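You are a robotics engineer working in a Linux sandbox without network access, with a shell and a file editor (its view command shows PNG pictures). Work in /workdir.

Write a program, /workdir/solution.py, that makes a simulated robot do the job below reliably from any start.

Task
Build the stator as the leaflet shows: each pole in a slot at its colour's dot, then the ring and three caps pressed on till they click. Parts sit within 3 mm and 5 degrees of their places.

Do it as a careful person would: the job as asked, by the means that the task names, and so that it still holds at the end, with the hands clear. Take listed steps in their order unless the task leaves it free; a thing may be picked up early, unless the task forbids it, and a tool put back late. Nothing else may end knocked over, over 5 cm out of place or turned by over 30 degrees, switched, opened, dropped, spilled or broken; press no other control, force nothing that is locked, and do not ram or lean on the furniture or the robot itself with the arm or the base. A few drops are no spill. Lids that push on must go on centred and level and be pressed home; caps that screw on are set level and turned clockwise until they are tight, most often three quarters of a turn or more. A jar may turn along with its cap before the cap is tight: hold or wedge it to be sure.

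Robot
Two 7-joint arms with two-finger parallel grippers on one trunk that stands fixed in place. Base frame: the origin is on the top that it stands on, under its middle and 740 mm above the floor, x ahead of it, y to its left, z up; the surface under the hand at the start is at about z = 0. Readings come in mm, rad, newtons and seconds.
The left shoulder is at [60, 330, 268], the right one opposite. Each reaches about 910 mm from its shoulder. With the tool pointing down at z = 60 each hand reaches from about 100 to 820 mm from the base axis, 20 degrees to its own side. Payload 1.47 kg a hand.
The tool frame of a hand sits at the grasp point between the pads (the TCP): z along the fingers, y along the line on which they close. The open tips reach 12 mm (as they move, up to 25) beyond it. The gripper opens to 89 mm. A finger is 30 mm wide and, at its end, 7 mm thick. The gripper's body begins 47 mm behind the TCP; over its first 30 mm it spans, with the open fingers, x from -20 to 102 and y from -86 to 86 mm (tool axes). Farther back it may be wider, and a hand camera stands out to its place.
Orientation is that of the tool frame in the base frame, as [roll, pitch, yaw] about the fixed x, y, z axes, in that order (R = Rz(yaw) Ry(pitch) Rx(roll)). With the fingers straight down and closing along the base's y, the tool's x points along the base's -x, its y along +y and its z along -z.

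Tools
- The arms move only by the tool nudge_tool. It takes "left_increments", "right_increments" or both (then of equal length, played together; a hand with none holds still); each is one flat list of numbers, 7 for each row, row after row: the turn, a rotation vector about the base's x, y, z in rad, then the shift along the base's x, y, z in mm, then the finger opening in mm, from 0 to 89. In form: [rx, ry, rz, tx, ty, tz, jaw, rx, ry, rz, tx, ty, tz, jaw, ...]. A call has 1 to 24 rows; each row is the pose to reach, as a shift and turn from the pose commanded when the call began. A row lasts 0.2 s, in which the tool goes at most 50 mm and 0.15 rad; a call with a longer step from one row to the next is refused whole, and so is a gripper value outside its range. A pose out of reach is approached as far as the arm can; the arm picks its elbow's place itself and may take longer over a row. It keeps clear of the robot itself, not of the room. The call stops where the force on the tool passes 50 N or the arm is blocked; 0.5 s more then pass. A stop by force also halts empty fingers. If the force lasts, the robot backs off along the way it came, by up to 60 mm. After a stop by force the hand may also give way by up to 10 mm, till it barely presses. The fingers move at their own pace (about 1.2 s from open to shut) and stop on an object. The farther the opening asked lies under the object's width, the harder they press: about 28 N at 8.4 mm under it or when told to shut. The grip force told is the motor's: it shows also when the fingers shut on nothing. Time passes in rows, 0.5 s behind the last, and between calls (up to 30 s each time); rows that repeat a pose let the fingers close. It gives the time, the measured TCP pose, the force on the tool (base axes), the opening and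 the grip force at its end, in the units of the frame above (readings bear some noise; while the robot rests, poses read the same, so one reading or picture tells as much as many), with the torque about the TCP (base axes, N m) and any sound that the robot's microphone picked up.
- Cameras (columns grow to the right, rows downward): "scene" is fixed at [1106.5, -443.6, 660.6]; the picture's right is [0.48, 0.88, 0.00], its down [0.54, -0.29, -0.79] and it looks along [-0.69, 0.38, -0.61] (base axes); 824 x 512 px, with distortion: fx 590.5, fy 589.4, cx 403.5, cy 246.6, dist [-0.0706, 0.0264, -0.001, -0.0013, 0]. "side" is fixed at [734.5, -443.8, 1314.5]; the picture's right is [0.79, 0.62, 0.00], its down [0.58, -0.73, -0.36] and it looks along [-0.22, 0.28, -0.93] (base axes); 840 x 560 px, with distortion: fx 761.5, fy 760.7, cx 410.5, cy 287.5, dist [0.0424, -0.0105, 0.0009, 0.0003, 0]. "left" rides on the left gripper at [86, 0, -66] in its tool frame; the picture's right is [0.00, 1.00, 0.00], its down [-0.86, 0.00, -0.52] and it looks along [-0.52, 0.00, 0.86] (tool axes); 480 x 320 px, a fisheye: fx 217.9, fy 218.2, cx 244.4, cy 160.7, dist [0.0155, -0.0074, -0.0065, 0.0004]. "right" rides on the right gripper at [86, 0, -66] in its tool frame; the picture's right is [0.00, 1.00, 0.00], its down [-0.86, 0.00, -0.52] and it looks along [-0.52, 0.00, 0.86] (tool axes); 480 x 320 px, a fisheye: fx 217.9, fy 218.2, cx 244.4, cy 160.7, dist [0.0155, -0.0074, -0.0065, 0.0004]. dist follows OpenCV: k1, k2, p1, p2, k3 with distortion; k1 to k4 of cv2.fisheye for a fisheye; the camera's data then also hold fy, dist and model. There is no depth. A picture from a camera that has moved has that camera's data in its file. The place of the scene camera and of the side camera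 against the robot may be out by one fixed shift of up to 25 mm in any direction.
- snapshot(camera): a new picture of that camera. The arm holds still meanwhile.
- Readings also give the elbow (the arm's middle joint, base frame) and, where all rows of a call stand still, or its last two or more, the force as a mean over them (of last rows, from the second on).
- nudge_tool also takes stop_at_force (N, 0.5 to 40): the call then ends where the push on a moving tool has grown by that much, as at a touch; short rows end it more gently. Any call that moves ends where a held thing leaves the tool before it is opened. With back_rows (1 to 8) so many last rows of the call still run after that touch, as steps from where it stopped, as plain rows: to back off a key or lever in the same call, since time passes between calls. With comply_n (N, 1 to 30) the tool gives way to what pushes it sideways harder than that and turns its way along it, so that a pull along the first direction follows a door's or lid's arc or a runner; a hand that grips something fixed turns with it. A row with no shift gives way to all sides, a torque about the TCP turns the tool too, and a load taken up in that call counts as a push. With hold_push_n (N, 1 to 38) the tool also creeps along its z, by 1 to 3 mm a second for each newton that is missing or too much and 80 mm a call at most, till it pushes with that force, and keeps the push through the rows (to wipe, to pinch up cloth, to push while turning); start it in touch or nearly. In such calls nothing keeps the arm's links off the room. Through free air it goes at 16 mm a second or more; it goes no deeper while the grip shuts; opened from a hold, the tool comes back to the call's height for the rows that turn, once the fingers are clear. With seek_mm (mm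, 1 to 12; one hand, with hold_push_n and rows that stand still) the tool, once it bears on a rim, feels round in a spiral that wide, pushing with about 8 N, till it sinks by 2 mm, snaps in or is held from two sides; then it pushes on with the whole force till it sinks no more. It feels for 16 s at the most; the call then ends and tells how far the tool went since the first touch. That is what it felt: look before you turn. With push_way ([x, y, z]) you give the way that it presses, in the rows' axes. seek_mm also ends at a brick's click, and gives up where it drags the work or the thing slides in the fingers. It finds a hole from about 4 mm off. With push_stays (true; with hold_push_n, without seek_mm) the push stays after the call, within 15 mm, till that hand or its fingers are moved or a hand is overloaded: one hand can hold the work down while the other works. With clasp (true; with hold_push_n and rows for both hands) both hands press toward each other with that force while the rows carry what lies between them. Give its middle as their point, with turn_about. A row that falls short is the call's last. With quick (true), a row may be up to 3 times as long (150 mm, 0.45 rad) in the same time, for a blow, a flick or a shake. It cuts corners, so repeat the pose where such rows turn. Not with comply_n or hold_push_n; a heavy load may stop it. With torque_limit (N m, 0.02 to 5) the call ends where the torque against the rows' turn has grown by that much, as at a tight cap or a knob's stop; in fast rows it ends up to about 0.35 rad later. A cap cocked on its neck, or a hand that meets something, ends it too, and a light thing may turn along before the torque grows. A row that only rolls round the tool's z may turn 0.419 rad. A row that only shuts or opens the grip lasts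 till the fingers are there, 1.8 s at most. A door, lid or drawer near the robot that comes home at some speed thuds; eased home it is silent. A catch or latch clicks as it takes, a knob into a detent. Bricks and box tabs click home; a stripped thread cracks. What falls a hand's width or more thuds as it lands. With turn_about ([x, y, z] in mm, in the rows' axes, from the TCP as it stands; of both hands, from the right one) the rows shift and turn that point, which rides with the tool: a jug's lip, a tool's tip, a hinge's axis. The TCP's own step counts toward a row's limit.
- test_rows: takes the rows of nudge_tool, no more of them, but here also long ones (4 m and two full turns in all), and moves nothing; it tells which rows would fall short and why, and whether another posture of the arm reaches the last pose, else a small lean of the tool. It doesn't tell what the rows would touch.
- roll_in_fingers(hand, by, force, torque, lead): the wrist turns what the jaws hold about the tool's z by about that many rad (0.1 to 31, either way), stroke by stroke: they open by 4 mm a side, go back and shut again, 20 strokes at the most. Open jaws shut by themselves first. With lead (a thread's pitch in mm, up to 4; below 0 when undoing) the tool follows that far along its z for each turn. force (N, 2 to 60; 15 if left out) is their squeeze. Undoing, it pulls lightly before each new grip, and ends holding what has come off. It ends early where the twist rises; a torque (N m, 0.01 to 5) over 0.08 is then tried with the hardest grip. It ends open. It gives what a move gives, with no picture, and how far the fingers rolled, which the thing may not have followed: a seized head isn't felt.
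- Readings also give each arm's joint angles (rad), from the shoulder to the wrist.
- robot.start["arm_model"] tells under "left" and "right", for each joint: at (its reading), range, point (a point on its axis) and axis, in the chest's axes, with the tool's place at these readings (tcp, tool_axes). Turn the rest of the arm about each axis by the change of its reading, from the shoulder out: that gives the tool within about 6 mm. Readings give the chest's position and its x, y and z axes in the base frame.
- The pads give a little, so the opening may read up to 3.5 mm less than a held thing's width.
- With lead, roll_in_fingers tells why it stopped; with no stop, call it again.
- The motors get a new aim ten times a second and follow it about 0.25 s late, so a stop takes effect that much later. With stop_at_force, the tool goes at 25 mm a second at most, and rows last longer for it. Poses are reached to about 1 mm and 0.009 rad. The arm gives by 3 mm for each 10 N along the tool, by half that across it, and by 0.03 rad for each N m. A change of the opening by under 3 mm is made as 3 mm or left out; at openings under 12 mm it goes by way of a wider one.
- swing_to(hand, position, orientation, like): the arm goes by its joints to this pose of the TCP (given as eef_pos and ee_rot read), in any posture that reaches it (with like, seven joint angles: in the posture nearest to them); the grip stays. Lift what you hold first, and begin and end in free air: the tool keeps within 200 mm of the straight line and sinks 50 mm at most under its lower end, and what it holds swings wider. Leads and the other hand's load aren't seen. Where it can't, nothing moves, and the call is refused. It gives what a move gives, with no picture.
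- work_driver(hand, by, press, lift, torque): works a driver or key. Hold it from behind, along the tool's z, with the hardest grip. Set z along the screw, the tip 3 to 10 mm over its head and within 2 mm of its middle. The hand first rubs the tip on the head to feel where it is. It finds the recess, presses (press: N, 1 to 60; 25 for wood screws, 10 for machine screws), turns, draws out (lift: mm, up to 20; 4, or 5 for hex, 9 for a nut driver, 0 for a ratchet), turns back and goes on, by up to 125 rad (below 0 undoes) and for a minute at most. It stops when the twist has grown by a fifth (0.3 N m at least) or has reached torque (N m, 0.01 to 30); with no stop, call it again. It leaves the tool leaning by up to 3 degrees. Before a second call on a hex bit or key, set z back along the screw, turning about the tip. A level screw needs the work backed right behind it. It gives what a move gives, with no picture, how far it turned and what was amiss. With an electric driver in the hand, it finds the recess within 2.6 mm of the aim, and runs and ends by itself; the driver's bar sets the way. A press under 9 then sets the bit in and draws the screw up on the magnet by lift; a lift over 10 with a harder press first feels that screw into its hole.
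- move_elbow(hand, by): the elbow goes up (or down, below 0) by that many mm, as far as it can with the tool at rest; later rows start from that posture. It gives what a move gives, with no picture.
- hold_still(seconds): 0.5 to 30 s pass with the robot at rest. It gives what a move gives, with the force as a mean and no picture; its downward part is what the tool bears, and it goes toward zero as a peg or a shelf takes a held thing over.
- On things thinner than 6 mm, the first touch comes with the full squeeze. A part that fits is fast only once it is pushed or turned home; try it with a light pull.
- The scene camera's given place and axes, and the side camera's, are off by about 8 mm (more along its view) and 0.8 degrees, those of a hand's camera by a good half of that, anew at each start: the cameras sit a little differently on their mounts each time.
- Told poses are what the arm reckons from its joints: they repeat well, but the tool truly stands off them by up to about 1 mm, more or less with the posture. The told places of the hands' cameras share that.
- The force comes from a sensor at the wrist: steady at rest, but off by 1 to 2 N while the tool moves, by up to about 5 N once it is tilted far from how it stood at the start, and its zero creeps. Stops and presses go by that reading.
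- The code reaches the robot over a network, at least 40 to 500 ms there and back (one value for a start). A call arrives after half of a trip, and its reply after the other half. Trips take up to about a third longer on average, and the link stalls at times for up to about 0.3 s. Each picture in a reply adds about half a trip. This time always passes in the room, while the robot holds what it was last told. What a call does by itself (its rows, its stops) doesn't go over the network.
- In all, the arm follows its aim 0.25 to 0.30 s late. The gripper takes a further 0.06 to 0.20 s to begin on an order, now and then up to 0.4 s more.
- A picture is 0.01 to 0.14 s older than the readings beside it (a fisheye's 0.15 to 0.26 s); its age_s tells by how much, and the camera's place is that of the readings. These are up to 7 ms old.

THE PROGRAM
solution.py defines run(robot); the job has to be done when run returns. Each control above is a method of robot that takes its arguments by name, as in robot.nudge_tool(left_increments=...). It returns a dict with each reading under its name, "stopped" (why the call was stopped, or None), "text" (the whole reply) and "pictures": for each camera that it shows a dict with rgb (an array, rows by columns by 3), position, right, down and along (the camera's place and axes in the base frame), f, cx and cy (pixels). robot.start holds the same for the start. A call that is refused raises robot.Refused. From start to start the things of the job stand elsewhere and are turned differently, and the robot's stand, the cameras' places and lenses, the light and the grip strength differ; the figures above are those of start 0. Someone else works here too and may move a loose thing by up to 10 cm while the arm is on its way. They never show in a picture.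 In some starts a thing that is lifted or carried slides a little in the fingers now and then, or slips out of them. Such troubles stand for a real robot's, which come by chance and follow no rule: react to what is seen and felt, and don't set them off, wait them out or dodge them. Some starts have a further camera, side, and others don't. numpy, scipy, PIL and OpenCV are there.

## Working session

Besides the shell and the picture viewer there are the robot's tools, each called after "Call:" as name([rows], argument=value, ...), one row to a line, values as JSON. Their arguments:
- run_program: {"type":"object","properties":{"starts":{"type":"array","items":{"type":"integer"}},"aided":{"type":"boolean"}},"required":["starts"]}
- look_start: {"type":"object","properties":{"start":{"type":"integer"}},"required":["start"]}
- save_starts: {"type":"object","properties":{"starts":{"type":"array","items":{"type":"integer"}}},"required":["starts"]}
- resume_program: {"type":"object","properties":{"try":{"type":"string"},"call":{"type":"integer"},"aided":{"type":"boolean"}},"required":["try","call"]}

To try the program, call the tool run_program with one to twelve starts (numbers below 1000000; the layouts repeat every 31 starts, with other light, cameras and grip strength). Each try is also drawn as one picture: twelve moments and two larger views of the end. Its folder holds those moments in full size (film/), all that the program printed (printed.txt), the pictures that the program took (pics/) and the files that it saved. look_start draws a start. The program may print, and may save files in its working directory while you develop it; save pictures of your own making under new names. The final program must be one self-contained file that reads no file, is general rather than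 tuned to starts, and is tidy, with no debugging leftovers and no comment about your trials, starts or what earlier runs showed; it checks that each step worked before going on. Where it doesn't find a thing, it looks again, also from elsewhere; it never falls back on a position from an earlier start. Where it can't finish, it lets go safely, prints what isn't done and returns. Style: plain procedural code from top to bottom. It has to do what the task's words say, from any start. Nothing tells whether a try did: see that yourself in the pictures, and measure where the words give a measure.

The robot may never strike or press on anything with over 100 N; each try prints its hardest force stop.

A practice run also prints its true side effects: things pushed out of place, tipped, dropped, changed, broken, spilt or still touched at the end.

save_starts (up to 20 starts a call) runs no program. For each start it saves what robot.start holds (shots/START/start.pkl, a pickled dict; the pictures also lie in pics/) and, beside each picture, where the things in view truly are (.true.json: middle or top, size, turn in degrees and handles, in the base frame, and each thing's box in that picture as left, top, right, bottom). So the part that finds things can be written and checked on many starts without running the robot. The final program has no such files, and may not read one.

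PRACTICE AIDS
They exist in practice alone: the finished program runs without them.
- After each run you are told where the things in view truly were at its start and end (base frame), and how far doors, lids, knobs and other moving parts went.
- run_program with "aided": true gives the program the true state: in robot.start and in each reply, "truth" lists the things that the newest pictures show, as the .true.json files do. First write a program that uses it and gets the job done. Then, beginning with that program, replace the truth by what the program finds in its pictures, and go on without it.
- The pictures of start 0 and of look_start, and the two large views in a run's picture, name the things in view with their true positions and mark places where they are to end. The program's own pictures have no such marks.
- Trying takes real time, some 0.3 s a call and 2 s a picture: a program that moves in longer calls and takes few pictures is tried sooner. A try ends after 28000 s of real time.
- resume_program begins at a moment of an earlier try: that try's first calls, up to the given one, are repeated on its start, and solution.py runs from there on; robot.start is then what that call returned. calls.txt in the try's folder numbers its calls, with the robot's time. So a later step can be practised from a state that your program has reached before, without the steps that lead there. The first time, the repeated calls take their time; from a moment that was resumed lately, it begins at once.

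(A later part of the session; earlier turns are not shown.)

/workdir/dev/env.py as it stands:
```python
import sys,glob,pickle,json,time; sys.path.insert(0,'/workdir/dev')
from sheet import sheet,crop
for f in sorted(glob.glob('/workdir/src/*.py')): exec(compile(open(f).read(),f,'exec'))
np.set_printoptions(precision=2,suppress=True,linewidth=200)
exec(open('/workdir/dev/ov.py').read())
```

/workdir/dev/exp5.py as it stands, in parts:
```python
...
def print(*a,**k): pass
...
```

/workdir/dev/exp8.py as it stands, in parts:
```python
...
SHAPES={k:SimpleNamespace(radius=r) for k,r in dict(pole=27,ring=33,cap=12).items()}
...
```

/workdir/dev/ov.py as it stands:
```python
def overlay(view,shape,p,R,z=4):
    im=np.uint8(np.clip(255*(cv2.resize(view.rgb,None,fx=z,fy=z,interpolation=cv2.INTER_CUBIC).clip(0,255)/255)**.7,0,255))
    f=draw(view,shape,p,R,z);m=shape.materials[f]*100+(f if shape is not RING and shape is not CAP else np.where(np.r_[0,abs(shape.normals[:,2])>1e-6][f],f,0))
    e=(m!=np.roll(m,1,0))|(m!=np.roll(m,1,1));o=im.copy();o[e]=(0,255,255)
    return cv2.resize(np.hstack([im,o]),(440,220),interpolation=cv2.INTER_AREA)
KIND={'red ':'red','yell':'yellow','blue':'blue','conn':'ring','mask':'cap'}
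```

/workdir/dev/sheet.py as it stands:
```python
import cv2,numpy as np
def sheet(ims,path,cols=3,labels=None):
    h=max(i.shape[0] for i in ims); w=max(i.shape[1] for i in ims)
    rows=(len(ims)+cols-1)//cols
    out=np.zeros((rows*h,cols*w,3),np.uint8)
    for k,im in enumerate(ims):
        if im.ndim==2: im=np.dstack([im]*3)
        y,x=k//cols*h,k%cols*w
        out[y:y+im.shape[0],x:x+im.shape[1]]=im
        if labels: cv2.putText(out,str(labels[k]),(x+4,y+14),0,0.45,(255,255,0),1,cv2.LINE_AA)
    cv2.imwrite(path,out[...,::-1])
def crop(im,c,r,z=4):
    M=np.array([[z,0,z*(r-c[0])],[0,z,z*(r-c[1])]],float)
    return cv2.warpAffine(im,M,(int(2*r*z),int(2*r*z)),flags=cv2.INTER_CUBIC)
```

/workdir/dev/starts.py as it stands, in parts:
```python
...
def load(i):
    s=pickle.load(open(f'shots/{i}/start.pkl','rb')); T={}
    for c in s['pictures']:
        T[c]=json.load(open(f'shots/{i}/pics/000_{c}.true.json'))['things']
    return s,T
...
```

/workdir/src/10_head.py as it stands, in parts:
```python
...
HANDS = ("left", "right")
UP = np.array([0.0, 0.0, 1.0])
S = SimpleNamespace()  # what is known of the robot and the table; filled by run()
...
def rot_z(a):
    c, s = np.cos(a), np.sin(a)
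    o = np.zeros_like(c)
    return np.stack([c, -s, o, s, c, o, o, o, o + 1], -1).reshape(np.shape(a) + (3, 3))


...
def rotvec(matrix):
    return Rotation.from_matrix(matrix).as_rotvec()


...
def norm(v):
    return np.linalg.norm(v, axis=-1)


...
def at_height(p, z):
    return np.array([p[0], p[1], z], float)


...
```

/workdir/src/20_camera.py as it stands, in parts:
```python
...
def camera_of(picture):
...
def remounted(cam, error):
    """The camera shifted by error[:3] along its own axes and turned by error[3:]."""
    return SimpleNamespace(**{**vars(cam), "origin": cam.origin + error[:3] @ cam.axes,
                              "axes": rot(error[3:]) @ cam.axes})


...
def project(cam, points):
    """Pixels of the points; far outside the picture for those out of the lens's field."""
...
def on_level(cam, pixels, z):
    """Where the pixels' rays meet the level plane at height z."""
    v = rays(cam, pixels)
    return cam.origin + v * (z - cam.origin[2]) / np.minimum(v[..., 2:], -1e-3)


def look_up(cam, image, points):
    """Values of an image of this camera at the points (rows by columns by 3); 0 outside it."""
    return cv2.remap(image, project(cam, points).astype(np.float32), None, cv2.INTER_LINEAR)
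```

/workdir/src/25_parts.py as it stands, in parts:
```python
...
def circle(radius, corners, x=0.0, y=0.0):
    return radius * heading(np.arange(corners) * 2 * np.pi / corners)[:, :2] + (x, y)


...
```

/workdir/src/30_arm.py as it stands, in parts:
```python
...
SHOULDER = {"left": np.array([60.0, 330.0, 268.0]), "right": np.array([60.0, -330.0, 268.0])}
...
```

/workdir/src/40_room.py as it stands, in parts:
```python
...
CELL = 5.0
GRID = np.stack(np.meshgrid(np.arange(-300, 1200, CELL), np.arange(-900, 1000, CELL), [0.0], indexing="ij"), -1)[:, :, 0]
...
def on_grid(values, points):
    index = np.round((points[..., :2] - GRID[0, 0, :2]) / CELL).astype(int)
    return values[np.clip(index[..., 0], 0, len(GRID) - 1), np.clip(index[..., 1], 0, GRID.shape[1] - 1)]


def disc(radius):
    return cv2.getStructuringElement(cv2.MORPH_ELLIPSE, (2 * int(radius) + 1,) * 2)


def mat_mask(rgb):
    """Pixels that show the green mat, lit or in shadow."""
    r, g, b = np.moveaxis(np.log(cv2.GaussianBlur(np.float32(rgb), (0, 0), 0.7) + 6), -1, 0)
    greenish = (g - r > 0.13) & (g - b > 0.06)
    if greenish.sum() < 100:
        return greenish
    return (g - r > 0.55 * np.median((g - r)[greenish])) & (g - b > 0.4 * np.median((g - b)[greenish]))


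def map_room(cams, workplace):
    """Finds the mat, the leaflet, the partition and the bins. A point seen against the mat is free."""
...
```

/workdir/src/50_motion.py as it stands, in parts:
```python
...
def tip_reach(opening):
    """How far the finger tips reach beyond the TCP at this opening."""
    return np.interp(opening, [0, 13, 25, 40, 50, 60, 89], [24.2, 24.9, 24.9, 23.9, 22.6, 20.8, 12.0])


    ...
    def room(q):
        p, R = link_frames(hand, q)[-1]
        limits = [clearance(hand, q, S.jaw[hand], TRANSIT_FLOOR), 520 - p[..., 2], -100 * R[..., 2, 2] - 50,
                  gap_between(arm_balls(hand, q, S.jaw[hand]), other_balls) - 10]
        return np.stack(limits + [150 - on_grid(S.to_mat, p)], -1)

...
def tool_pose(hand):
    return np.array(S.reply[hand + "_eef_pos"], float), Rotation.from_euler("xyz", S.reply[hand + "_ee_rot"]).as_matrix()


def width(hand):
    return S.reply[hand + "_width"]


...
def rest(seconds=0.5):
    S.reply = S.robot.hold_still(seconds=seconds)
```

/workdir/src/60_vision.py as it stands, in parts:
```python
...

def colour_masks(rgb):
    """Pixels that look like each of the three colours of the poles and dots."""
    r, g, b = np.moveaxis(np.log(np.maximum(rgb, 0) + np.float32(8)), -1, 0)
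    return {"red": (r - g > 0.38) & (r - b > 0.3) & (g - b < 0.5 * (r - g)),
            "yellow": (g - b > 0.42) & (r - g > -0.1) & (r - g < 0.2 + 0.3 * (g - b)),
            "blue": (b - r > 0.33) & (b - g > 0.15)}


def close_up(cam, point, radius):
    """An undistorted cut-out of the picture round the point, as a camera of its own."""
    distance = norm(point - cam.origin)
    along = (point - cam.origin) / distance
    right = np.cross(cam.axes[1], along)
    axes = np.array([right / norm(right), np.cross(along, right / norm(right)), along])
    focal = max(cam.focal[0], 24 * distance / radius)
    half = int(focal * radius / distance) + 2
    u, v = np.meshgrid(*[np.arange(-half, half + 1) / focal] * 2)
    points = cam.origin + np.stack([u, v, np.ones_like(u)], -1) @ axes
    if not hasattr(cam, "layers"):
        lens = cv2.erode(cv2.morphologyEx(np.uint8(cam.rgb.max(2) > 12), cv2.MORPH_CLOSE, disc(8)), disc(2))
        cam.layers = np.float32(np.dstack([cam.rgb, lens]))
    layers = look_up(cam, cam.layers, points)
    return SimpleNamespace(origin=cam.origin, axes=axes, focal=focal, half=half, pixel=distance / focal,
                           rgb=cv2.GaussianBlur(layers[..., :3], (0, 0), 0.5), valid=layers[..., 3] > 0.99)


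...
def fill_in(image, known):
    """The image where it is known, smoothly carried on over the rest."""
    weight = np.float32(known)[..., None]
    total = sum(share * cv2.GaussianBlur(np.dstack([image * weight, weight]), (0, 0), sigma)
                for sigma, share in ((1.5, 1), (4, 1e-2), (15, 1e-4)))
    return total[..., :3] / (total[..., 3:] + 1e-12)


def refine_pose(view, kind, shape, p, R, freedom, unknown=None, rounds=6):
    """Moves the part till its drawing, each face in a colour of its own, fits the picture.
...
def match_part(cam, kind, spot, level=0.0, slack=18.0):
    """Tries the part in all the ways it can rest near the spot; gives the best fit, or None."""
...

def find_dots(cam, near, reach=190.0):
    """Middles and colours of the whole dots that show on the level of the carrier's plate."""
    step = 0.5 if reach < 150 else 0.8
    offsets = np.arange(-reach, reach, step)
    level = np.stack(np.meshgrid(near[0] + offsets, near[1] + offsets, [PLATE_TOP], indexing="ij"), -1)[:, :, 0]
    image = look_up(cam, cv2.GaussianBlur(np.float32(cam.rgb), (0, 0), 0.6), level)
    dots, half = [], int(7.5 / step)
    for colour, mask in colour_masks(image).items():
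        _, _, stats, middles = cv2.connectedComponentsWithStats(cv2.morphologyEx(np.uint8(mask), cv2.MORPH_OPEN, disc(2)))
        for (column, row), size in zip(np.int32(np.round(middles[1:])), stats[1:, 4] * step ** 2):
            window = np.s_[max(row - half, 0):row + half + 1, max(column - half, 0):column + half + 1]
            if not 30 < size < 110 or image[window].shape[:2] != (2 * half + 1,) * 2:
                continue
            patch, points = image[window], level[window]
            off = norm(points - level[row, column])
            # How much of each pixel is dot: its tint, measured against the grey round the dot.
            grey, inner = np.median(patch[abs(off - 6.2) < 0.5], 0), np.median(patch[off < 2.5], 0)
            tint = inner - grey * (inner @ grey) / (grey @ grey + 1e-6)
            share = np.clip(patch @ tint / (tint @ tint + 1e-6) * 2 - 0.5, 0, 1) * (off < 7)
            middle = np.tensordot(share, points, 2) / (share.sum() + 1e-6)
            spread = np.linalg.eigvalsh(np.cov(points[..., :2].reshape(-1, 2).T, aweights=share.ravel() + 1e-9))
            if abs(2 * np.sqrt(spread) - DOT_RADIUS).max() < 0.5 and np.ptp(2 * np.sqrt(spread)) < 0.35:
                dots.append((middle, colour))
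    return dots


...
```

View /workdir/view/b.png

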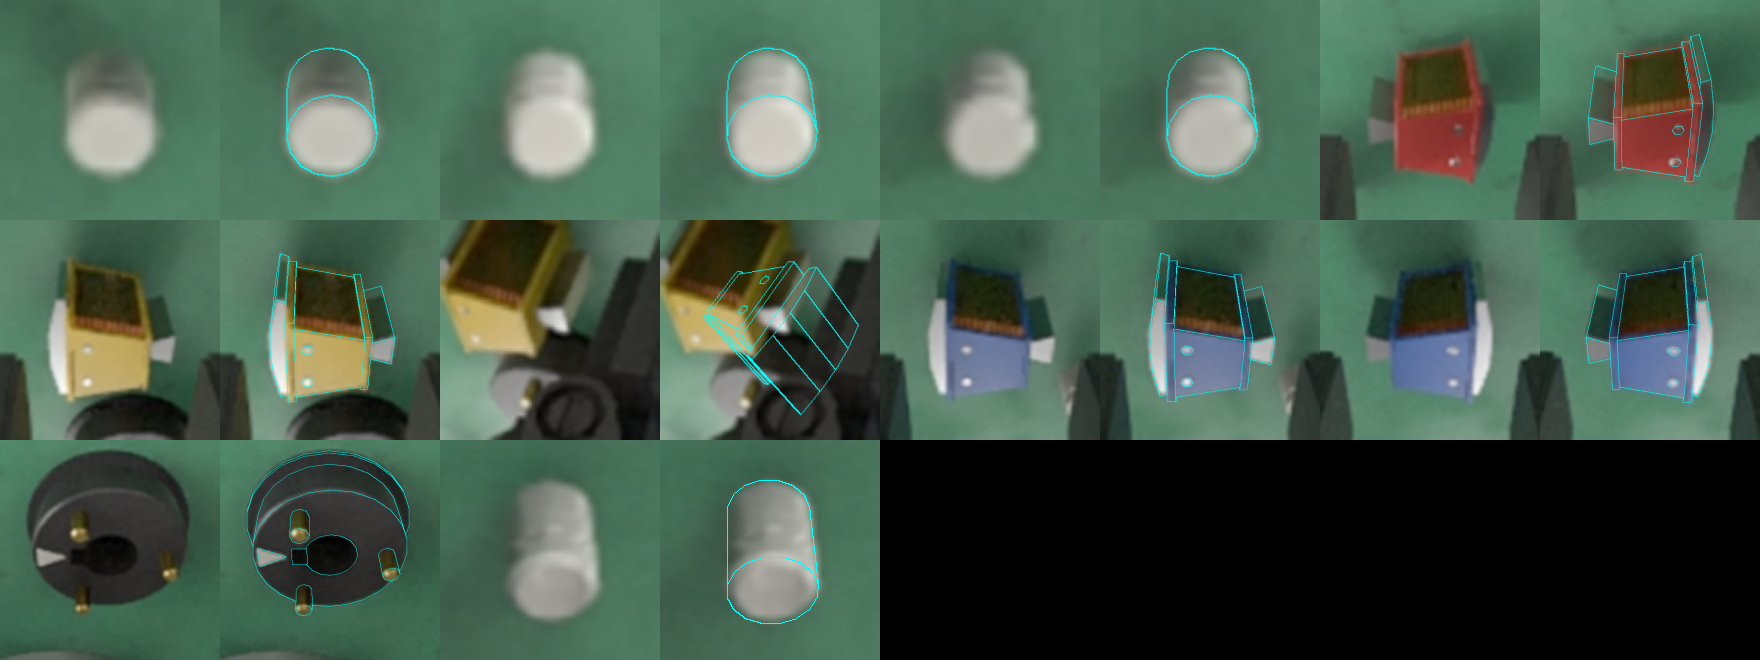

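```bash
cd /workdir; python - <<'E'
s=open('src/60_vision.py').read()
s=s.replace('''    if not hasattr(cam, "layers"):
        lens = cv2.erode(cv2.morphologyEx(np.uint8(cam.rgb.max(2) > 12), cv2.MORPH_CLOSE, disc(8)), disc(2))
        cam.layers = np.float32(np.dstack([cam.rgb, lens]))
    layers = look_up(cam, cam.layers, points)
''','''    layers = look_up(cam, np.float32(np.dstack([cam.rgb, cam.valid])), points)
''')
s=s.replace('''def colour_masks(rgb):''','''def finger_mask(cam, p, R, opening):
    """Pixels that the fingers of a tool at p, R cover."""
    mask, half, tip = np.zeros(cam.rgb.shape[:2], np.uint8), opening / 2, tip_reach(opening)
    for x, inner, outer, back, front in ((16, 0, 9, 42, -1), (16, 2, 15, 50, 10), (13, 3, 30, 75, 32), (13, 10, 70, 95, 52)):
        for side in (-1, 1):
            block = np.array([(a, side * (half + b), tip - c) for a in (-x, x) for b in (inner, outer) for c in (back, front)])
            pixels = project(cam, p + block @ R.T)
            cv2.fillConvexPoly(mask, cv2.convexHull(np.int32(np.round(pixels[pixels[:, 0] > -1000]))), 1)
    return mask > 0


def take_picture(name):
    """A new picture; `valid` marks the pixels that show the room."""
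    rest()
    cam = camera_of(S.robot.snapshot(camera=name)["pictures"][name])
    cam.valid = cv2.erode(cv2.morphologyEx(np.uint8(cam.rgb.max(2) > 12), cv2.MORPH_CLOSE, disc(8)), disc(2)) > 0
    if name in HANDS:
        cam = remounted(cam, S.mount[name])
        cam.valid &= ~finger_mask(cam, *tool_pose(name), width(name))
    return cam


def colour_masks(rgb):''')
a=s.index('def find_dots')
open('src/70_carrier.py','w').write('''# ---------------------------------------------------------------- the carrier

def carrier_candidates(cams):
    """Places that look like the carrier's round plate on the mat, the likeliest first."""
    radius = np.hypot(*np.mgrid[-20:21, -20:21]) * CELL
    total = np.zeros(GRID.shape[:2])
    for cam in cams:
        mat = mat_mask(cam.rgb)
        mat, other = np.moveaxis(look_up(cam, np.float32(np.dstack([mat, cam.valid & ~mat])), GRID + PLATE_TOP * UP), -1, 0)
        score = sum(cv2.filter2D(layer, -1, np.float32(area / area.sum()))
                    for layer, area in ((other, radius < 68), (mat, abs(radius - 90) < 9)))
        total += np.maximum(score - 1.5, 0)
    for foot in (np.zeros(3), *SHOULDER.values()):
        total[norm((GRID - foot)[..., :2]) < 130] = 0
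    places = []
    while total.max() > 0 and len(places) < 4:
        places.append(GRID.reshape(-1, 3)[np.argmax(total)])
        total[norm(GRID - places[-1]) < 100] = 0
    return places


'''+s[a:])
s=s[:a]+'''def spot_parts(cam):
    """Kinds and rough places of the patches on the mat that have the colour and the size of a part."""
    rgb = cv2.GaussianBlur(np.float32(cam.rgb), (0, 0), 0.6)
    mat, masks = mat_mask(cam.rgb), colour_masks(rgb)
    plain = ~(mat | masks["red"] | masks["yellow"] | masks["blue"])
    light = rgb.mean(2) / fill_in(rgb, mat).mean(2).clip(10)
    masks.update(cap=plain & (light > 1.15), ring=~mat & (light < 0.9))
    spots = []
    for kind, mask in masks.items():
        height, smallest, largest = {"cap": (11, 7, 23), "ring": (12, 36, 72)}.get(kind, (24, 11, 52))
        mask = cv2.morphologyEx(np.uint8(mask & cam.valid), cv2.MORPH_CLOSE, disc(1 if kind == "cap" else 2))
        _, labels, stats, middles = cv2.connectedComponentsWithStats(mask)
        for label in 1 + np.flatnonzero(stats[1:, 4] > 6):
            p = on_level(cam, middles[label], height)
            distance = norm(p - cam.origin)
            size, length = np.array([np.sqrt(stats[label, 4]), stats[label, 2:4].max()]) * distance / cam.focal[0]
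            if not smallest < size < largest or length > 1.7 * largest or cam.origin[2] < 0.25 * distance:
                continue
            around = look_up(cam, np.float32(np.dstack([mat, cam.valid])),
                             p + (SHAPES[kind].radius + 10) * circle(1, 24)[None] @ cam.axes[:2]).sum((0, 1))
            tinted = (masks["red"] | masks["yellow"] | masks["blue"])[labels == label].mean()
            if around[0] > (0.7 if kind == "cap" else 0.45) * around[1] and (kind != "ring" or tinted < 0.12):
                spots.append(SimpleNamespace(kind=kind, p=p, distance=distance))
    return [spot for spot in spots if on_grid(S.to_mat, spot.p) < 40 and norm(spot.p - S.centre) > 85
            and min(norm((spot.p - foot)[:2]) for foot in (np.zeros(3), *SHOULDER.values())) > 70]
'''
open('src/60_vision.py','w').write(s)
E
cat >> dev/ov.py <<'E'
def mk(pic,st=None,h=None,cal=None):
    cam=camera_of(pic)
    cam.valid = cv2.erode(cv2.morphologyEx(np.uint8(cam.rgb.max(2) > 12), cv2.MORPH_CLOSE, disc(8)), disc(2)) > 0
    if h in HANDS:
        if cal is not None: cam=remounted(cam,cal[h])
        S.reply=st;cam.valid&=~finger_mask(cam,*tool_pose(h),width(h))
    return cam
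def start_of(i):
    s=pickle.load(open(f'/workdir/shots/{i}/start.pkl','rb'));T={}
    for c in s['pictures']:
        for t in json.load(open(f'/workdir/shots/{i}/pics/000_{c}.true.json'))['things']: T[t['name'],tuple(t['centre'])]=t
    return s,list(T.values())
E
cat > dev/t14.py <<'E'
exec(open('dev/env.py').read())
log=pickle.load(open('runs/010_start12/log.pkl','rb'));cal=pickle.load(open('dev/cal10.pkl','rb'))
ims=[]
for i in [1,10,14,113,136,151]:
    tag,h,r,st=log[i];cam=mk(r['pictures'][h],st,h,cal);im=cam.rgb.copy();v=cam.valid;im[(v!=np.roll(v,1,0))|(v!=np.roll(v,1,1))]=(255,0,255);ims.append(im[150:])
sheet(ims,'view/a.png',3)
for i in range(31):
    s,T=start_of(i);cams=[mk(p,s,n) for n,p in s['pictures'].items()]
    C=at_height([t for t in T if 'carrier' in t['name']][0]['centre'],0);c=carrier_candidates(cams)
    S.centre=C;map_room(cams,C);out=[]
    P=[(KIND[t['name'][:4]],np.array(t['centre'])) for t in T if t['name'][:4] in KIND]
    got=set()
    for n,cam in zip(s['pictures'],cams):
        sp=spot_parts(cam);false=[];hit=0
        for x in sp:
            d=[norm((p-x.p)[:2]) if k==x.kind else 999 for k,p in P]
            if min(d)<65: got.add(int(np.argmin(d)));hit+=1
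            else: false.append(x.kind[:3])
        out.append(f'{n[:2]}{hit}{",".join(false)}')
    print(i,[int(norm(x-C)) for x in c],' '.join(out),'missed',[(k,p[:2].tolist()) for j,(k,p) in enumerate(P) if j not in got])
E
python dev/t14.py
```

```text
0 [2, 783, 490, 349] sc13yel,yel,yel,yel,yel ri13yel,cap le12 si12cap,cap,cap,cap,cap,cap,cap,cap,rin,rin missed []
1 [6, 651, 652, 669] sc13yel,yel,yel,yel ri8 le11yel si13cap,cap,cap,cap,cap,cap,cap,cap,cap,cap,cap,rin,rin,rin missed []
2 [15, 227, 761, 425] sc9red,yel,yel,yel,blu,cap,cap ri7yel,cap le11yel si14cap,cap,cap,cap,cap,cap,cap,cap,cap,rin missed [('blue', [705.0, -120.0])]
3 [6] sc13yel,cap ri5cap,cap,cap le9cap si14red,yel,cap,cap,cap,cap,cap,rin,rin,rin,rin,rin missed [('blue', [655.0, -170.0])]
4 [4, 540, 250] sc11yel,yel,yel,cap,rin ri12cap,cap le8yel,yel,yel,yel si11cap,cap,cap,cap,cap,cap,cap,cap,cap,cap missed []
5 [2] sc13yel,yel,yel,cap,cap,cap,cap ri12blu,cap,cap,cap,cap le12yel,yel si13cap,cap,cap,cap,cap,cap,cap,cap,cap,cap,rin missed []
6 [14] sc11yel,yel,yel,cap,rin ri3cap,cap le4yel si12cap,cap,cap,cap,cap missed [('blue', [555.0, -420.0])]
7 [7, 392] sc14yel,yel,cap,cap,cap,cap,cap,cap,cap ri10yel,blu,cap,cap le12yel,yel si15cap,cap,cap,cap,cap,cap,cap,cap,cap,cap,rin,rin missed []
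8 [4, 303] sc12yel,yel ri6yel le7yel,yel,cap si13cap,cap,cap,cap,cap,cap,cap,cap,rin missed []
9 [0, 251] sc13yel,yel,yel ri8cap,cap le11yel,yel,cap si16cap,cap,cap,cap,cap,cap,cap,cap,cap,cap,cap,cap,rin missed []
10 [1] sc12red,yel,yel,yel,yel ri12yel,cap,cap le12yel,cap,cap si13yel missed []
11 [7, 748, 509, 300] sc14yel,yel,yel,yel,yel,yel,cap,cap,rin ri6cap le10yel,cap si13cap,cap,cap,cap,cap,cap,cap,cap,cap,cap,cap,rin,rin missed [('blue', [705.0, -120.0])]
12 [3, 506] sc15yel,yel,cap,cap ri10yel,yel,yel,cap,rin le9 si10cap,cap missed []
13 [5, 230, 142] sc14yel,yel,yel,cap ri10yel,cap,cap,cap le9yel,cap si13yel,cap,cap,cap,cap,cap,cap,rin,rin missed []
14 [6] sc13yel,yel,yel,cap,cap ri12cap,cap le11 si12cap,cap,cap,cap,cap,cap,cap,cap,cap missed []
15 [3, 814] sc13yel,yel,yel,yel,yel,cap ri8yel,cap le12cap,cap,cap si12cap,cap,cap,cap,cap,cap,cap,cap,cap,cap,cap,cap,rin missed [('blue', [705.0, -120.0])]
16 [3] sc12yel,yel,rin,rin ri5cap le6cap si14cap,cap,cap,cap,cap,cap,cap,cap,cap,cap,cap missed [('blue', [605.0, -470.0])]
17 [7, 586] sc12yel,yel ri7cap le9yel,yel,cap si13yel,yel,cap,cap,cap,cap,cap,cap,cap,cap,cap,cap,cap missed []
18 [4, 547, 331] sc12cap,cap,cap,cap,cap,cap ri10cap le9yel,yel si9cap,cap,cap,cap,cap,cap,rin,rin,rin,rin missed []
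19 [5, 420, 282, 558] sc10yel,yel,cap ri11yel,cap le8yel,yel,yel si12cap,cap,cap,cap,cap,cap,cap,cap,cap,rin missed []
20 [15] sc12yel,yel,yel,cap ri8cap le10yel si15cap,cap,cap missed [('red', [168.0, 496.0]), ('blue', [655.0, -170.0])]
21 [7] sc11yel,yel ri10yel,yel,yel,cap,cap,cap le13cap,rin si12yel,cap,cap,cap,cap,cap,cap,cap,cap,cap,rin,rin,rin missed []
22 [3, 438, 522, 663] sc13yel,yel,cap,cap ri12red,yel,yel,yel,yel,cap,cap le13cap si13red,red,cap,cap,cap,cap,cap,rin,rin,rin,rin,rin missed []
23 [0, 656, 219] sc10red,red,yel,yel,yel,yel,yel,yel,blu ri9cap le9yel,cap,cap si13cap,cap,cap,cap,rin missed []
24 [5] sc12yel,yel,cap,cap,cap ri5 le9yel,cap si12cap,cap,cap,cap,cap,cap,cap,rin,rin,rin missed [('blue', [655.0, -170.0])]
25 [4, 294] sc11cap,cap,cap,cap,cap,cap,cap,cap,cap,cap,cap,rin,rin,rin,rin ri12yel,yel,yel,yel,blu,cap,cap,cap,cap,cap,cap,cap le13cap,cap,cap,rin si14red,red,yel,yel,yel,yel,rin,rin missed []
26 [4] sc11yel,yel,yel,yel,cap,cap,cap,cap,cap ri8yel,yel,cap le5cap si12blu,cap,cap,cap,cap,cap,cap,cap,cap,cap,cap,cap,cap,rin,rin missed [('blue', [605.0, -320.0])]
27 [5] sc12red,yel,yel,yel,yel,cap ri12yel,cap,cap,cap,cap le11yel si13cap,cap,cap,cap,cap,cap,cap,cap,cap,cap,cap,rin,rin,rin missed []
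28 [6, 746, 342] sc13cap,cap,cap,cap,cap,cap,cap,rin ri9yel le12yel,cap,cap,cap si12yel,cap,cap,cap,cap,cap,cap,rin,rin,rin missed []
29 [14] sc13red,red,red,yel,yel,yel,yel,yel,cap,cap,cap,cap,rin,rin ri9cap,cap le8cap,cap,cap si12cap,cap,cap,cap,cap,cap missed [('blue', [705.0, -220.0])]
30 [7, 582] sc13cap,cap,cap,cap,cap,cap ri10cap le8yel,cap,cap si12red,yel,yel,yel,yel,cap missed []
```

View /workdir/view/a.png

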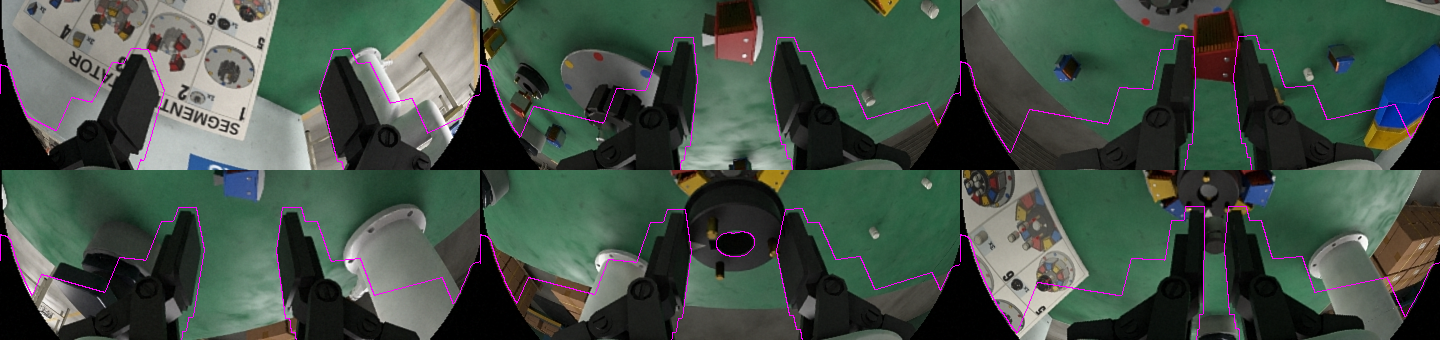

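```bash
cd /workdir; python - <<'E'
for f in ('src/60_vision.py','dev/ov.py'):
    s=open(f).read()
    s=s.replace('cam.valid = cv2.erode(cv2.morphologyEx(np.uint8(cam.rgb.max(2) > 12), cv2.MORPH_CLOSE, disc(8)), disc(2)) > 0','cam.valid = lens_mask(cam)')
    s=s.replace('def finger_mask(','''def lens_mask(cam):
    """Pixels inside the lens's picture circle."""
    lit = cv2.findNonZero(cv2.morphologyEx(np.uint8(cam.rgb.max(2) > 12), cv2.MORPH_OPEN, disc(1)))
    return cv2.erode(cv2.fillConvexPoly(np.zeros(cam.rgb.shape[:2], np.uint8), cv2.convexHull(lit), 1), disc(2)) > 0


def finger_mask(''')
    s=s.replace('(13, 3, 30, 75, 32), (13, 10, 70, 95, 52))','(13, 3, 26, 75, 36), (13, 10, 60, 95, 60))')
    open(f,'w').write(s)
E
cat > dev/t15.py <<'E'
exec(open('dev/env.py').read())
ims=[]
for i,n in [(9,'side'),(25,'scene'),(22,'right'),(25,'right')]:
    s,T=start_of(i);cams=[mk(p,s,n) for n,p in s['pictures'].items()]
    C=at_height([t for t in T if 'carrier' in t['name']][0]['centre'],0);S.centre=C;map_room(cams,C)
    cam=mk(s['pictures'][n],s,n);im=cam.rgb.copy()
    for x in spot_parts(cam):
        u=project(cam,x.p).astype(int);cv2.circle(im,tuple(u),9,(255,0,255),1);cv2.putText(im,x.kind[:2],tuple(u+8),0,.4,(255,255,0))
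    ims.append(cv2.resize(im,(720,480)))
    print({t['name'] for t in T})
sheet(ims,'view/a.png',2)
E
python dev/t15.py
```

```text
{'yellow stator pole', 'masking cap', 'connection ring', 'stator leaflet', 'stator carrier', 'red stator pole', 'blue stator pole'}
{'yellow stator pole', 'masking cap', 'connection ring', 'stator leaflet', 'stator carrier', 'red stator pole', 'blue stator pole'}
{'yellow stator pole', 'masking cap', 'connection ring', 'stator leaflet', 'stator carrier', 'red stator pole', 'blue stator pole'}
{'yellow stator pole', 'masking cap', 'connection ring', 'stator leaflet', 'stator carrier', 'red stator pole', 'blue stator pole'}
```

View /workdir/view/a.png

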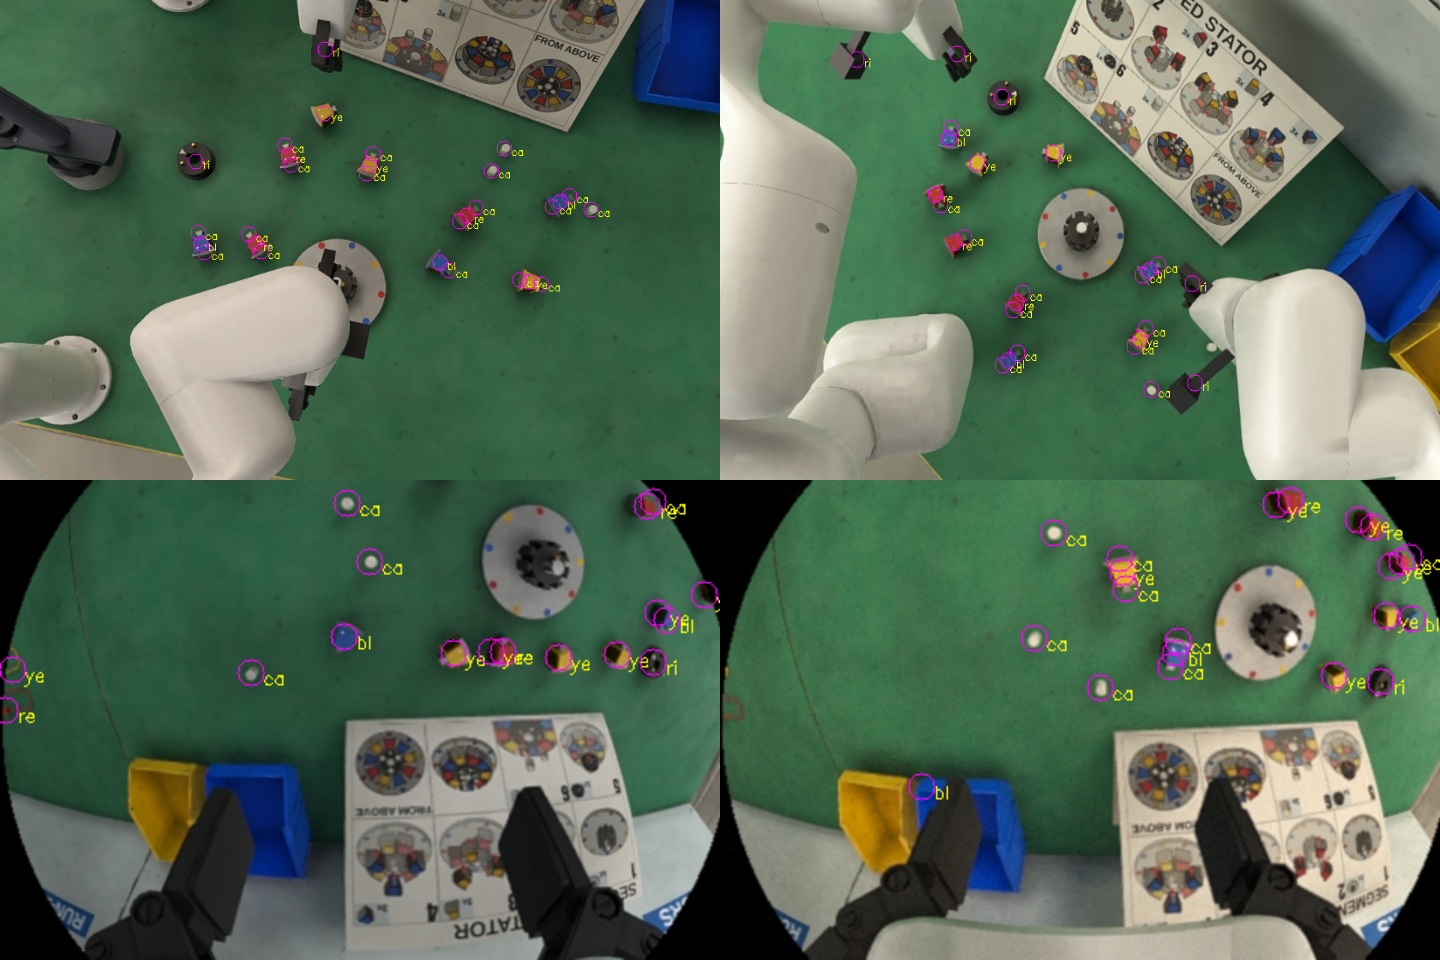

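```bash
cd /workdir; python - <<'E'
s=open('src/60_vision.py').read()
a=s.index('def spot_parts')
s=s[:a]+'''def spot_parts(cam):
    """Kinds and rough places of the patches on the mat that have the colour and the size of a part."""
    rgb = cv2.GaussianBlur(np.float32(cam.rgb), (0, 0), 0.6)
    mat, masks = mat_mask(cam.rgb), colour_masks(rgb)
    light = rgb.mean(2) / fill_in(rgb, mat).mean(2).clip(10)
    tinted = masks["red"] | masks["yellow"] | masks["blue"]
    masks.update(yellow=masks["yellow"] & (light > 0.85), ring=~mat & (light < 0.9), cap=~mat & ~tinted & (light > 1.15))
    ground = np.float32(np.dstack([mat & cam.valid, cam.valid]))
    spots = []
    for kind, mask in masks.items():
        height, smallest, largest = {"cap": (11, 7, 23), "ring": (12, 36, 72)}.get(kind, (24, 11, 52))
        mask = cv2.morphologyEx(np.uint8(mask & cam.valid), cv2.MORPH_CLOSE, disc(1 if kind == "cap" else 2))
        _, labels, stats, middles = cv2.connectedComponentsWithStats(mask)
        for label in 1 + np.flatnonzero(stats[1:, 4] > 6):
            p = on_level(cam, middles[label], height)
            distance = norm(p - cam.origin)
            size, length = np.array([np.sqrt(stats[label, 4]), stats[label, 2:4].max()]) * distance / cam.focal[0]
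            if not smallest < size < largest or length > 1.7 * largest or cam.origin[2] < 0.25 * distance:
                continue
            if on_grid(S.to_mat, p) > 40 or on_grid(S.to_bins, p) < 20 or norm(p - S.centre) < 85 or near_robot(p):
                continue
            view = close_up(cam, p, 1e9)
            on_mat, seen = look_up(cam, ground, p + circle(SHAPES[kind].radius + 10, 24)[None] @ view.axes[:2]).sum((0, 1))
            crowded = any(norm(np.cross(spot.p - p, view.axes[2])) < 30 for spot in spots)
            if on_mat > (0.75 if kind == "cap" else 0.45) * seen and (kind in COLOURS or not crowded):
                spots.append(SimpleNamespace(kind=kind, p=p, distance=distance))
    return spots
'''
s=s.replace('''def close_up(cam, point, radius):
    """An undistorted cut-out of the picture round the point, as a camera of its own."""
    distance = norm(point - cam.origin)
    along = (point - cam.origin) / distance
    right = np.cross(cam.axes[1], along)
    axes = np.array([right / norm(right), np.cross(along, right / norm(right)), along])
''','''def axes_towards(cam, point):
    along = (point - cam.origin) / norm(point - cam.origin)
    right = np.cross(cam.axes[1], along)
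    return np.array([right / norm(right), np.cross(along, right / norm(right)), along])


def close_up(cam, point, radius):
    """An undistorted cut-out of the picture round the point, as a camera of its own."""
    distance, axes = norm(point - cam.origin), axes_towards(cam, point)
''')
s=s.replace('view = close_up(cam, p, 1e9)','axes = axes_towards(cam, p)').replace('24)[None] @ view.axes[:2])','24)[None] @ axes[:2])').replace('spot.p - p, view.axes[2])','spot.p - p, axes[2])')
open('src/60_vision.py','w').write(s)
s=open('src/70_carrier.py').read()
s=s.replace('''    for foot in (np.zeros(3), *SHOULDER.values()):
        total[norm((GRID - foot)[..., :2]) < 130] = 0
''','''    total[near_robot(GRID, 130)] = 0
''')
open('src/70_carrier.py','w').write(s)
s=open('src/40_room.py').read()
s=s.replace('''def mat_mask(''','''def near_robot(points, reach=70):
    """Whether the points lie close to the foot of an arm or of the mast."""
    return np.min([norm((points - foot)[..., :2]) for foot in (np.zeros(3), *SHOULDER.values())], 0) < reach


def mat_mask(''')
open('src/40_room.py','w').write(s)
s=open('dev/t14.py').read()
s=s[:s.index('log=')]+s[s.index('for i in range(31)'):]
s=s.replace("P=[(KIND[t['name'][:4]],np.array(t['centre'])) for t in T if t['name'][:4] in KIND]","P=[(KIND[t['name'][:4]],np.array(t['centre'])) for t in T if t['name'][:4] in KIND];odd=[t['name'] for t in T if not any(w in t['name'] for w in ('stator','ring','masking'))]").replace("    print(i,","    print(i,odd,").replace("[int(norm(x-C)) for x in c]","int(norm(c[0]-C))")
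open('dev/t14.py','w').write(s)
E
python dev/t14.py
```

```text
0 [] 2 sc13 ri12rin le10yel,yel si12rin,rin missed []
1 [] 6 sc13 ri8 le10 si13rin,rin,rin missed []
2 [] 15 sc9red,blu,cap,cap ri9 le11 si13rin missed [('blue', [705.0, -120.0])]
3 [] 6 sc12 ri5cap,cap le9 si13red,yel,rin,rin,rin,rin,rin missed [('blue', [655.0, -170.0])]
4 [] 4 sc11yel,yel,rin ri12 le8yel si11 missed []
5 [] 2 sc14cap,cap ri12blu le12 si12rin missed []
6 [] 14 sc11rin,cap ri3cap,cap le4 si12 missed [('blue', [555.0, -420.0])]
7 [] 7 sc13 ri10 le12 si13rin,rin missed []
8 [] 4 sc12 ri6 le7 si12rin missed []
9 [] 0 sc13rin ri8 le11cap si13rin missed []
10 [] 1 sc12red ri12 le12yel si13 missed []
11 [] 7 sc12yel,rin ri6 le10 si11rin,rin missed [('blue', [705.0, -120.0])]
12 [] 3 sc13 ri10rin le9 si10cap missed []
13 [] 5 sc13 ri10 le9 si13rin missed []
14 [] 6 sc13 ri12 le10 si12 missed []
15 [] 3 sc13yel ri8 le12 si12rin missed [('blue', [705.0, -120.0])]
16 [] 3 sc11rin,rin ri4 le6 si13 missed [('blue', [605.0, -470.0])]
17 [] 7 sc11yel ri7 le9yel si13yel missed []
18 [] 4 sc12 ri9 le9 si9rin,rin,rin,rin missed []
19 [] 5 sc10 ri10 le8yel si12rin missed []
20 [] 15 sc11 ri7 le10 si12 missed [('red', [168.0, 496.0]), ('blue', [655.0, -170.0])]
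21 [] 7 sc11 ri10yel le13 si12rin,rin,rin missed []
22 [] 3 sc12 ri11red,yel le13 si13red,red,rin,rin,rin,rin,rin missed []
23 [] 0 sc9red,red,yel,yel,blu ri9cap le9cap si12rin missed []
24 [] 5 sc12 ri4 le9 si12rin,rin,rin missed [('blue', [655.0, -170.0])]
25 [] 4 sc11rin,rin,rin,rin ri12blu le13 si13red,red,rin,rin missed []
26 [] 4 sc11yel ri8 le5 si12blu,rin,rin missed [('blue', [605.0, -320.0])]
27 [] 5 sc12red,yel ri11yel,cap le11 si13rin,rin,rin missed []
28 [] 6 sc13rin ri9 le12cap si12rin,rin,rin missed []
29 [] 14 sc13red,red,red,yel,rin,rin ri9 le8cap si12 missed [('blue', [705.0, -220.0])]
30 [] 7 sc13 ri10 le8 si12red missed []
```

```bash
cd /workdir; cat > dev/t15.py <<'E'
exec(open('dev/env.py').read())
ims=[]
for i,p in [(2,[705,-120]),(20,[168,496]),(20,[655,-170]),(16,[605,-470])]:
    s,T=start_of(i);cams=[mk(p,s,n) for n,p in s['pictures'].items()]
    C=at_height([t for t in T if 'carrier' in t['name']][0]['centre'],0);S.centre=C;map_room(cams,C)
    t=min(T,key=lambda t:norm(np.array(t['centre'][:2])-p));print(t,C,on_grid(S.to_mat,np.array(t['centre'])),on_grid(S.to_bins,np.array(t['centre'])))
    for n in('scene','side'):
        cam=mk(s['pictures'][n],s,n);ims.append(crop(cam.rgb,project(cam,np.array(t['centre'])),70,2))
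sheet(ims,'view/a.png',4)
E
python dev/t15.py
```

```text
{'name': 'blue stator bench bin', 'centre': [705.0, -120.0, 50.0], 'size': [134.0, 200.0, 100.0], 'yaw': -88.0, 'tilt': 0, 'foot_top_z': [0.0, 100.0], 'box': [789, 256, 839, 303]} [265. 300.   0.] 70.0 0.0
{'name': 'red stator pole', 'centre': [168.0, 496.0, 19.0], 'size': [37.0, 35.0, 38.0], 'yaw': -94.0, 'tilt': 0, 'foot_top_z': [0.0, 38.0], 'box': [275, 275, 291, 294]} [245. 255.   0.] 0.0 742.426
{'name': 'blue stator bench bin', 'centre': [655.0, -170.0, 50.0], 'size': [134.0, 200.0, 100.0], 'yaw': -88.0, 'tilt': 0, 'foot_top_z': [0.0, 100.0], 'box': [703, 287, 844, 393]} [245. 255.   0.] 66.969 0.0
{'name': 'blue stator bench bin', 'centre': [605.0, -470.0, 50.0], 'size': [134.0, 200.0, 100.0], 'yaw': -88.0, 'tilt': 0, 'foot_top_z': [0.0, 100.0], 'box': [583, -2, 690, 80]} [212. -38.   0.] 65.0 0.0
```

View /workdir/view/a.png

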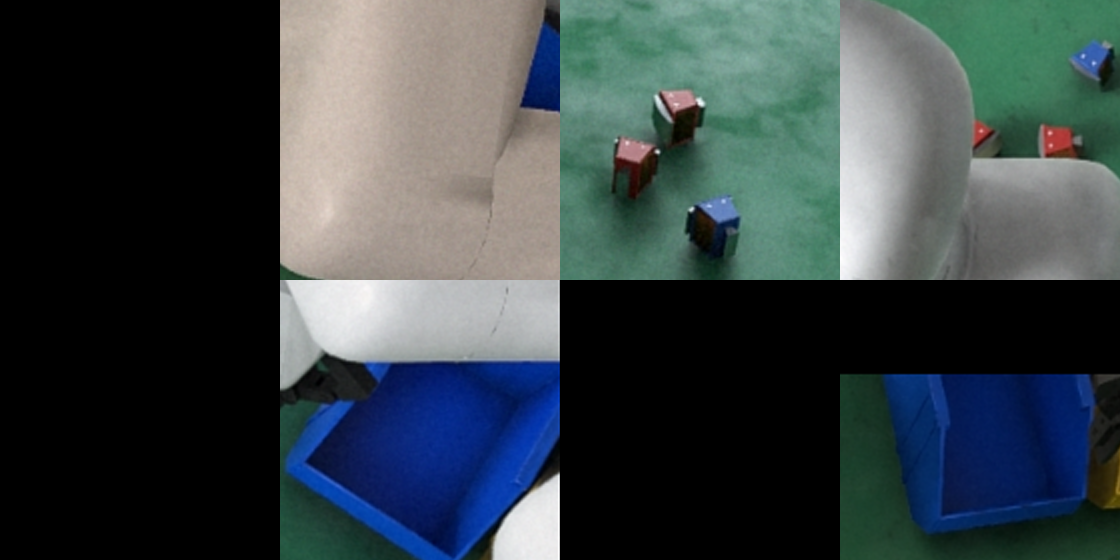

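```bash
cd /workdir; sed -i "s/^KIND=.*/KIND={'red ':'red','yell':'yellow','blue':'blue','conn':'ring','mask':'cap'}/" dev/ov.py; sed -i "s/return s,list(T.values())/return s,[t for t in T.values() if ' bin' not in t['name']]/" dev/ov.py
cat > dev/t15.py <<'E'
exec(open('dev/env.py').read())
log=pickle.load(open('runs/010_start12/log.pkl','rb'));cal=pickle.load(open('dev/cal10.pkl','rb'));ims=[]
for i,(tag,h,r,st) in enumerate(log):
    if tag.startswith('gripped'):
        tg,h,r0,st0=log[i-3];cam=mk(r0['pictures'][h],st0,h,cal);tcp=tool_pose(h)[0]
        t=min(r0['truth'],key=lambda t:norm(np.array(t['centre'][:2])-tcp[:2]))
        S.reply=st;p,R=tool_pose(h)
        if t['name'][:4] not in KIND or width(h)<8: continue
        kind=KIND[t['name'][:4]];f=match_part(cam,kind,np.array(t['centre']))
        hp,hR=(f.p-p)@R,R.T@f.R
        if kind in COLOURS:
            s=np.sign(hR[1,0]);hR=np.diag([1,-1,-1.])@rot_z(-s*np.pi/2);hp[1]=-1.15*s
        else: hp[1]=0
        print(f'\n{i} {h[0]} {kind} {hp}',end=' ')
    if tag.startswith(('gripped','lifted','hover','pre')):
        cam=mk(r['pictures'][h],st,h,cal);p,R=tool_pose(h);shape=HELD_POLE if kind in COLOURS else SHAPES[kind]
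        view=close_up(cam,p+R@hp,shape.radius+5)
        free=np.array([np.r_[3*R[:,0],0,0,0],np.r_[2*R[:,2],0,0,0],np.r_[0,0,0,.05*R[:,1]],np.r_[.5*R[:,1],0,0,0]])
        g=refine_pose(view,kind,shape,p+R@hp,R@hR,free)
        print('|',((g.p-p)@R-hp).round(1),round(np.degrees(rotvec(R.T@g.R@hR.T)[1]),1),f'{g.misfit:.2f}',end=' ')
        if tag.startswith(('grip','pre')) and i in(12,15,104,107,134,137,149,152): ims.append(overlay(view,shape,g.p,g.R))
sheet(ims,'view/a.png',4)
E
python dev/t15.py
```

```text
12 r red [-0.36 -1.15 37.5 ] | [ 0.2  0.1 -0.7] 1.0 0.18 | [ 1.1  0.3 -1.2] 1.4 0.17 | [ 1.5 -0.3 -1.7] -2.4 0.16 | [ 0.9 -0.1 -1.2] -2.4 0.20 
24 r red [-0.27 -1.15 37.6 ] | [ 1.9 -0.3 -2.7] -3.5 0.18 | [ 1.8 -0.3 -2.4] -3.9 0.17 | [ 1.7  0.1 -2.6] 0.3 0.18 | [ 1.4 -0.5 -2.3] 0.2 0.19 
37 l red [-0.62 -1.15 37.8 ] | [ 0.5 -0.8 -0.8] -0.3 0.14 | [ 0.6 -0.6 -0.9] 1.1 0.12 | [ 1.3 -0.2 -1.7] -5.4 0.22 | [ 0.1 -0.3  0.3] -6.4 0.26 
50 r yellow [-0.59  1.15 37.7 ] | [ 0.4  0.2 -1.1] -0.3 0.27 | [ 0.6  0.1 -0.5] 0.9 0.19 | [ 0.9  0.3 -0.8] -0.4 0.12 | [ 0.9  0.2 -0.6] -0.2 0.15 
62 r yellow [-0.64 -1.15 37.7 ] | [-0.7  0.  -0.2] -1.2 0.22 | [ 0.4 -0.1 -1. ] -0.3 0.22 | [-0.  0. -1.] -0.1 0.17 | [-0.6 -0.  -0.4] -0.4 0.16 
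80 r yellow [-1.25  1.15 37.4 ] | [ 0.1  0.1 -1.1] -0.3 0.27 | [ 2.3  0.2 -1.4] 1.6 0.21 | [ 0.8  0.1 -0.6] -3.2 0.19 | [ 0.9  0.2 -0.9] -2.7 0.19 
92 r blue [-0.45  1.15 37.6 ] | [ 0.3  0.2 -0.4] 1.4 0.21 | [ 0.7  0.3 -0.6] 1.5 0.19 | [0.5 0.3 0.2] 0.2 0.15 | [0.1 0.4 0.6] 0.9 0.18 
104 r blue [-0.55 -1.15 37.7 ] | [-1.5  0.2  0.8] 0.7 0.17 | [-0.6  0.1  0.5] 1.3 0.17 | [ 0.5 -0.1 -1. ] -1.2 0.16 | [-0.9  0.1 -0.1] -2.8 0.18 
116 l blue [-0.2  -1.15 37.5 ] | [-1.4 -0.6  0.8] -0.7 0.17 | [-0.5 -0.2  0.5] 1.4 0.16 | [ 0.4 -0.6 -1. ] 0.5 0.12 | [ 0.4 -1.1 -0.9] 0.3 0.14 
128 r ring [-0.06  0.   17.8 ] | [ 0.1 -0.4 -0.3] 0.0 0.21 
134 r ring [ 0.22  0.   18.1 ] | [-0.  -0.3 -0.6] 0.1 0.20 | [ 0.7 -0.4 -1.3] 2.6 0.20 | [ 0.2  0.  -0.1] 1.7 0.23 | [-0.6 -0.1  0.2] 0.9 0.23 
149 r cap [ 0.55  0.   21.  ] | [-2.4  0.4  2.9] -1.6 0.09 | [-3.8  0.1  4. ] -4.6 0.18 | [-3.6 -0.   3.7] -5.2 0.30 | [-0.1  0.5 -0.4] -0.1 0.35 
164 r cap [-0.42  0.   21.5 ] | [-0.9  0.5  0.6] 5.1 0.27 | [-2.4  0.2  1.7] 0.9 0.31 | [-2.8  0.4  2.2] -1.3 0.23 | [-2.4  0.4  2.3] -0.0 0.17 
179 r cap [-0.08  0.   20.9 ] | [-2.6  0.1  2.6] 1.4 0.15 | [-4.   0.3  2.7] -0.5 0.30 | [-3.7  0.3  1.5] 0.8 0.36 | [-3.9  0.3  1.9] 1.9 0.34 
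```

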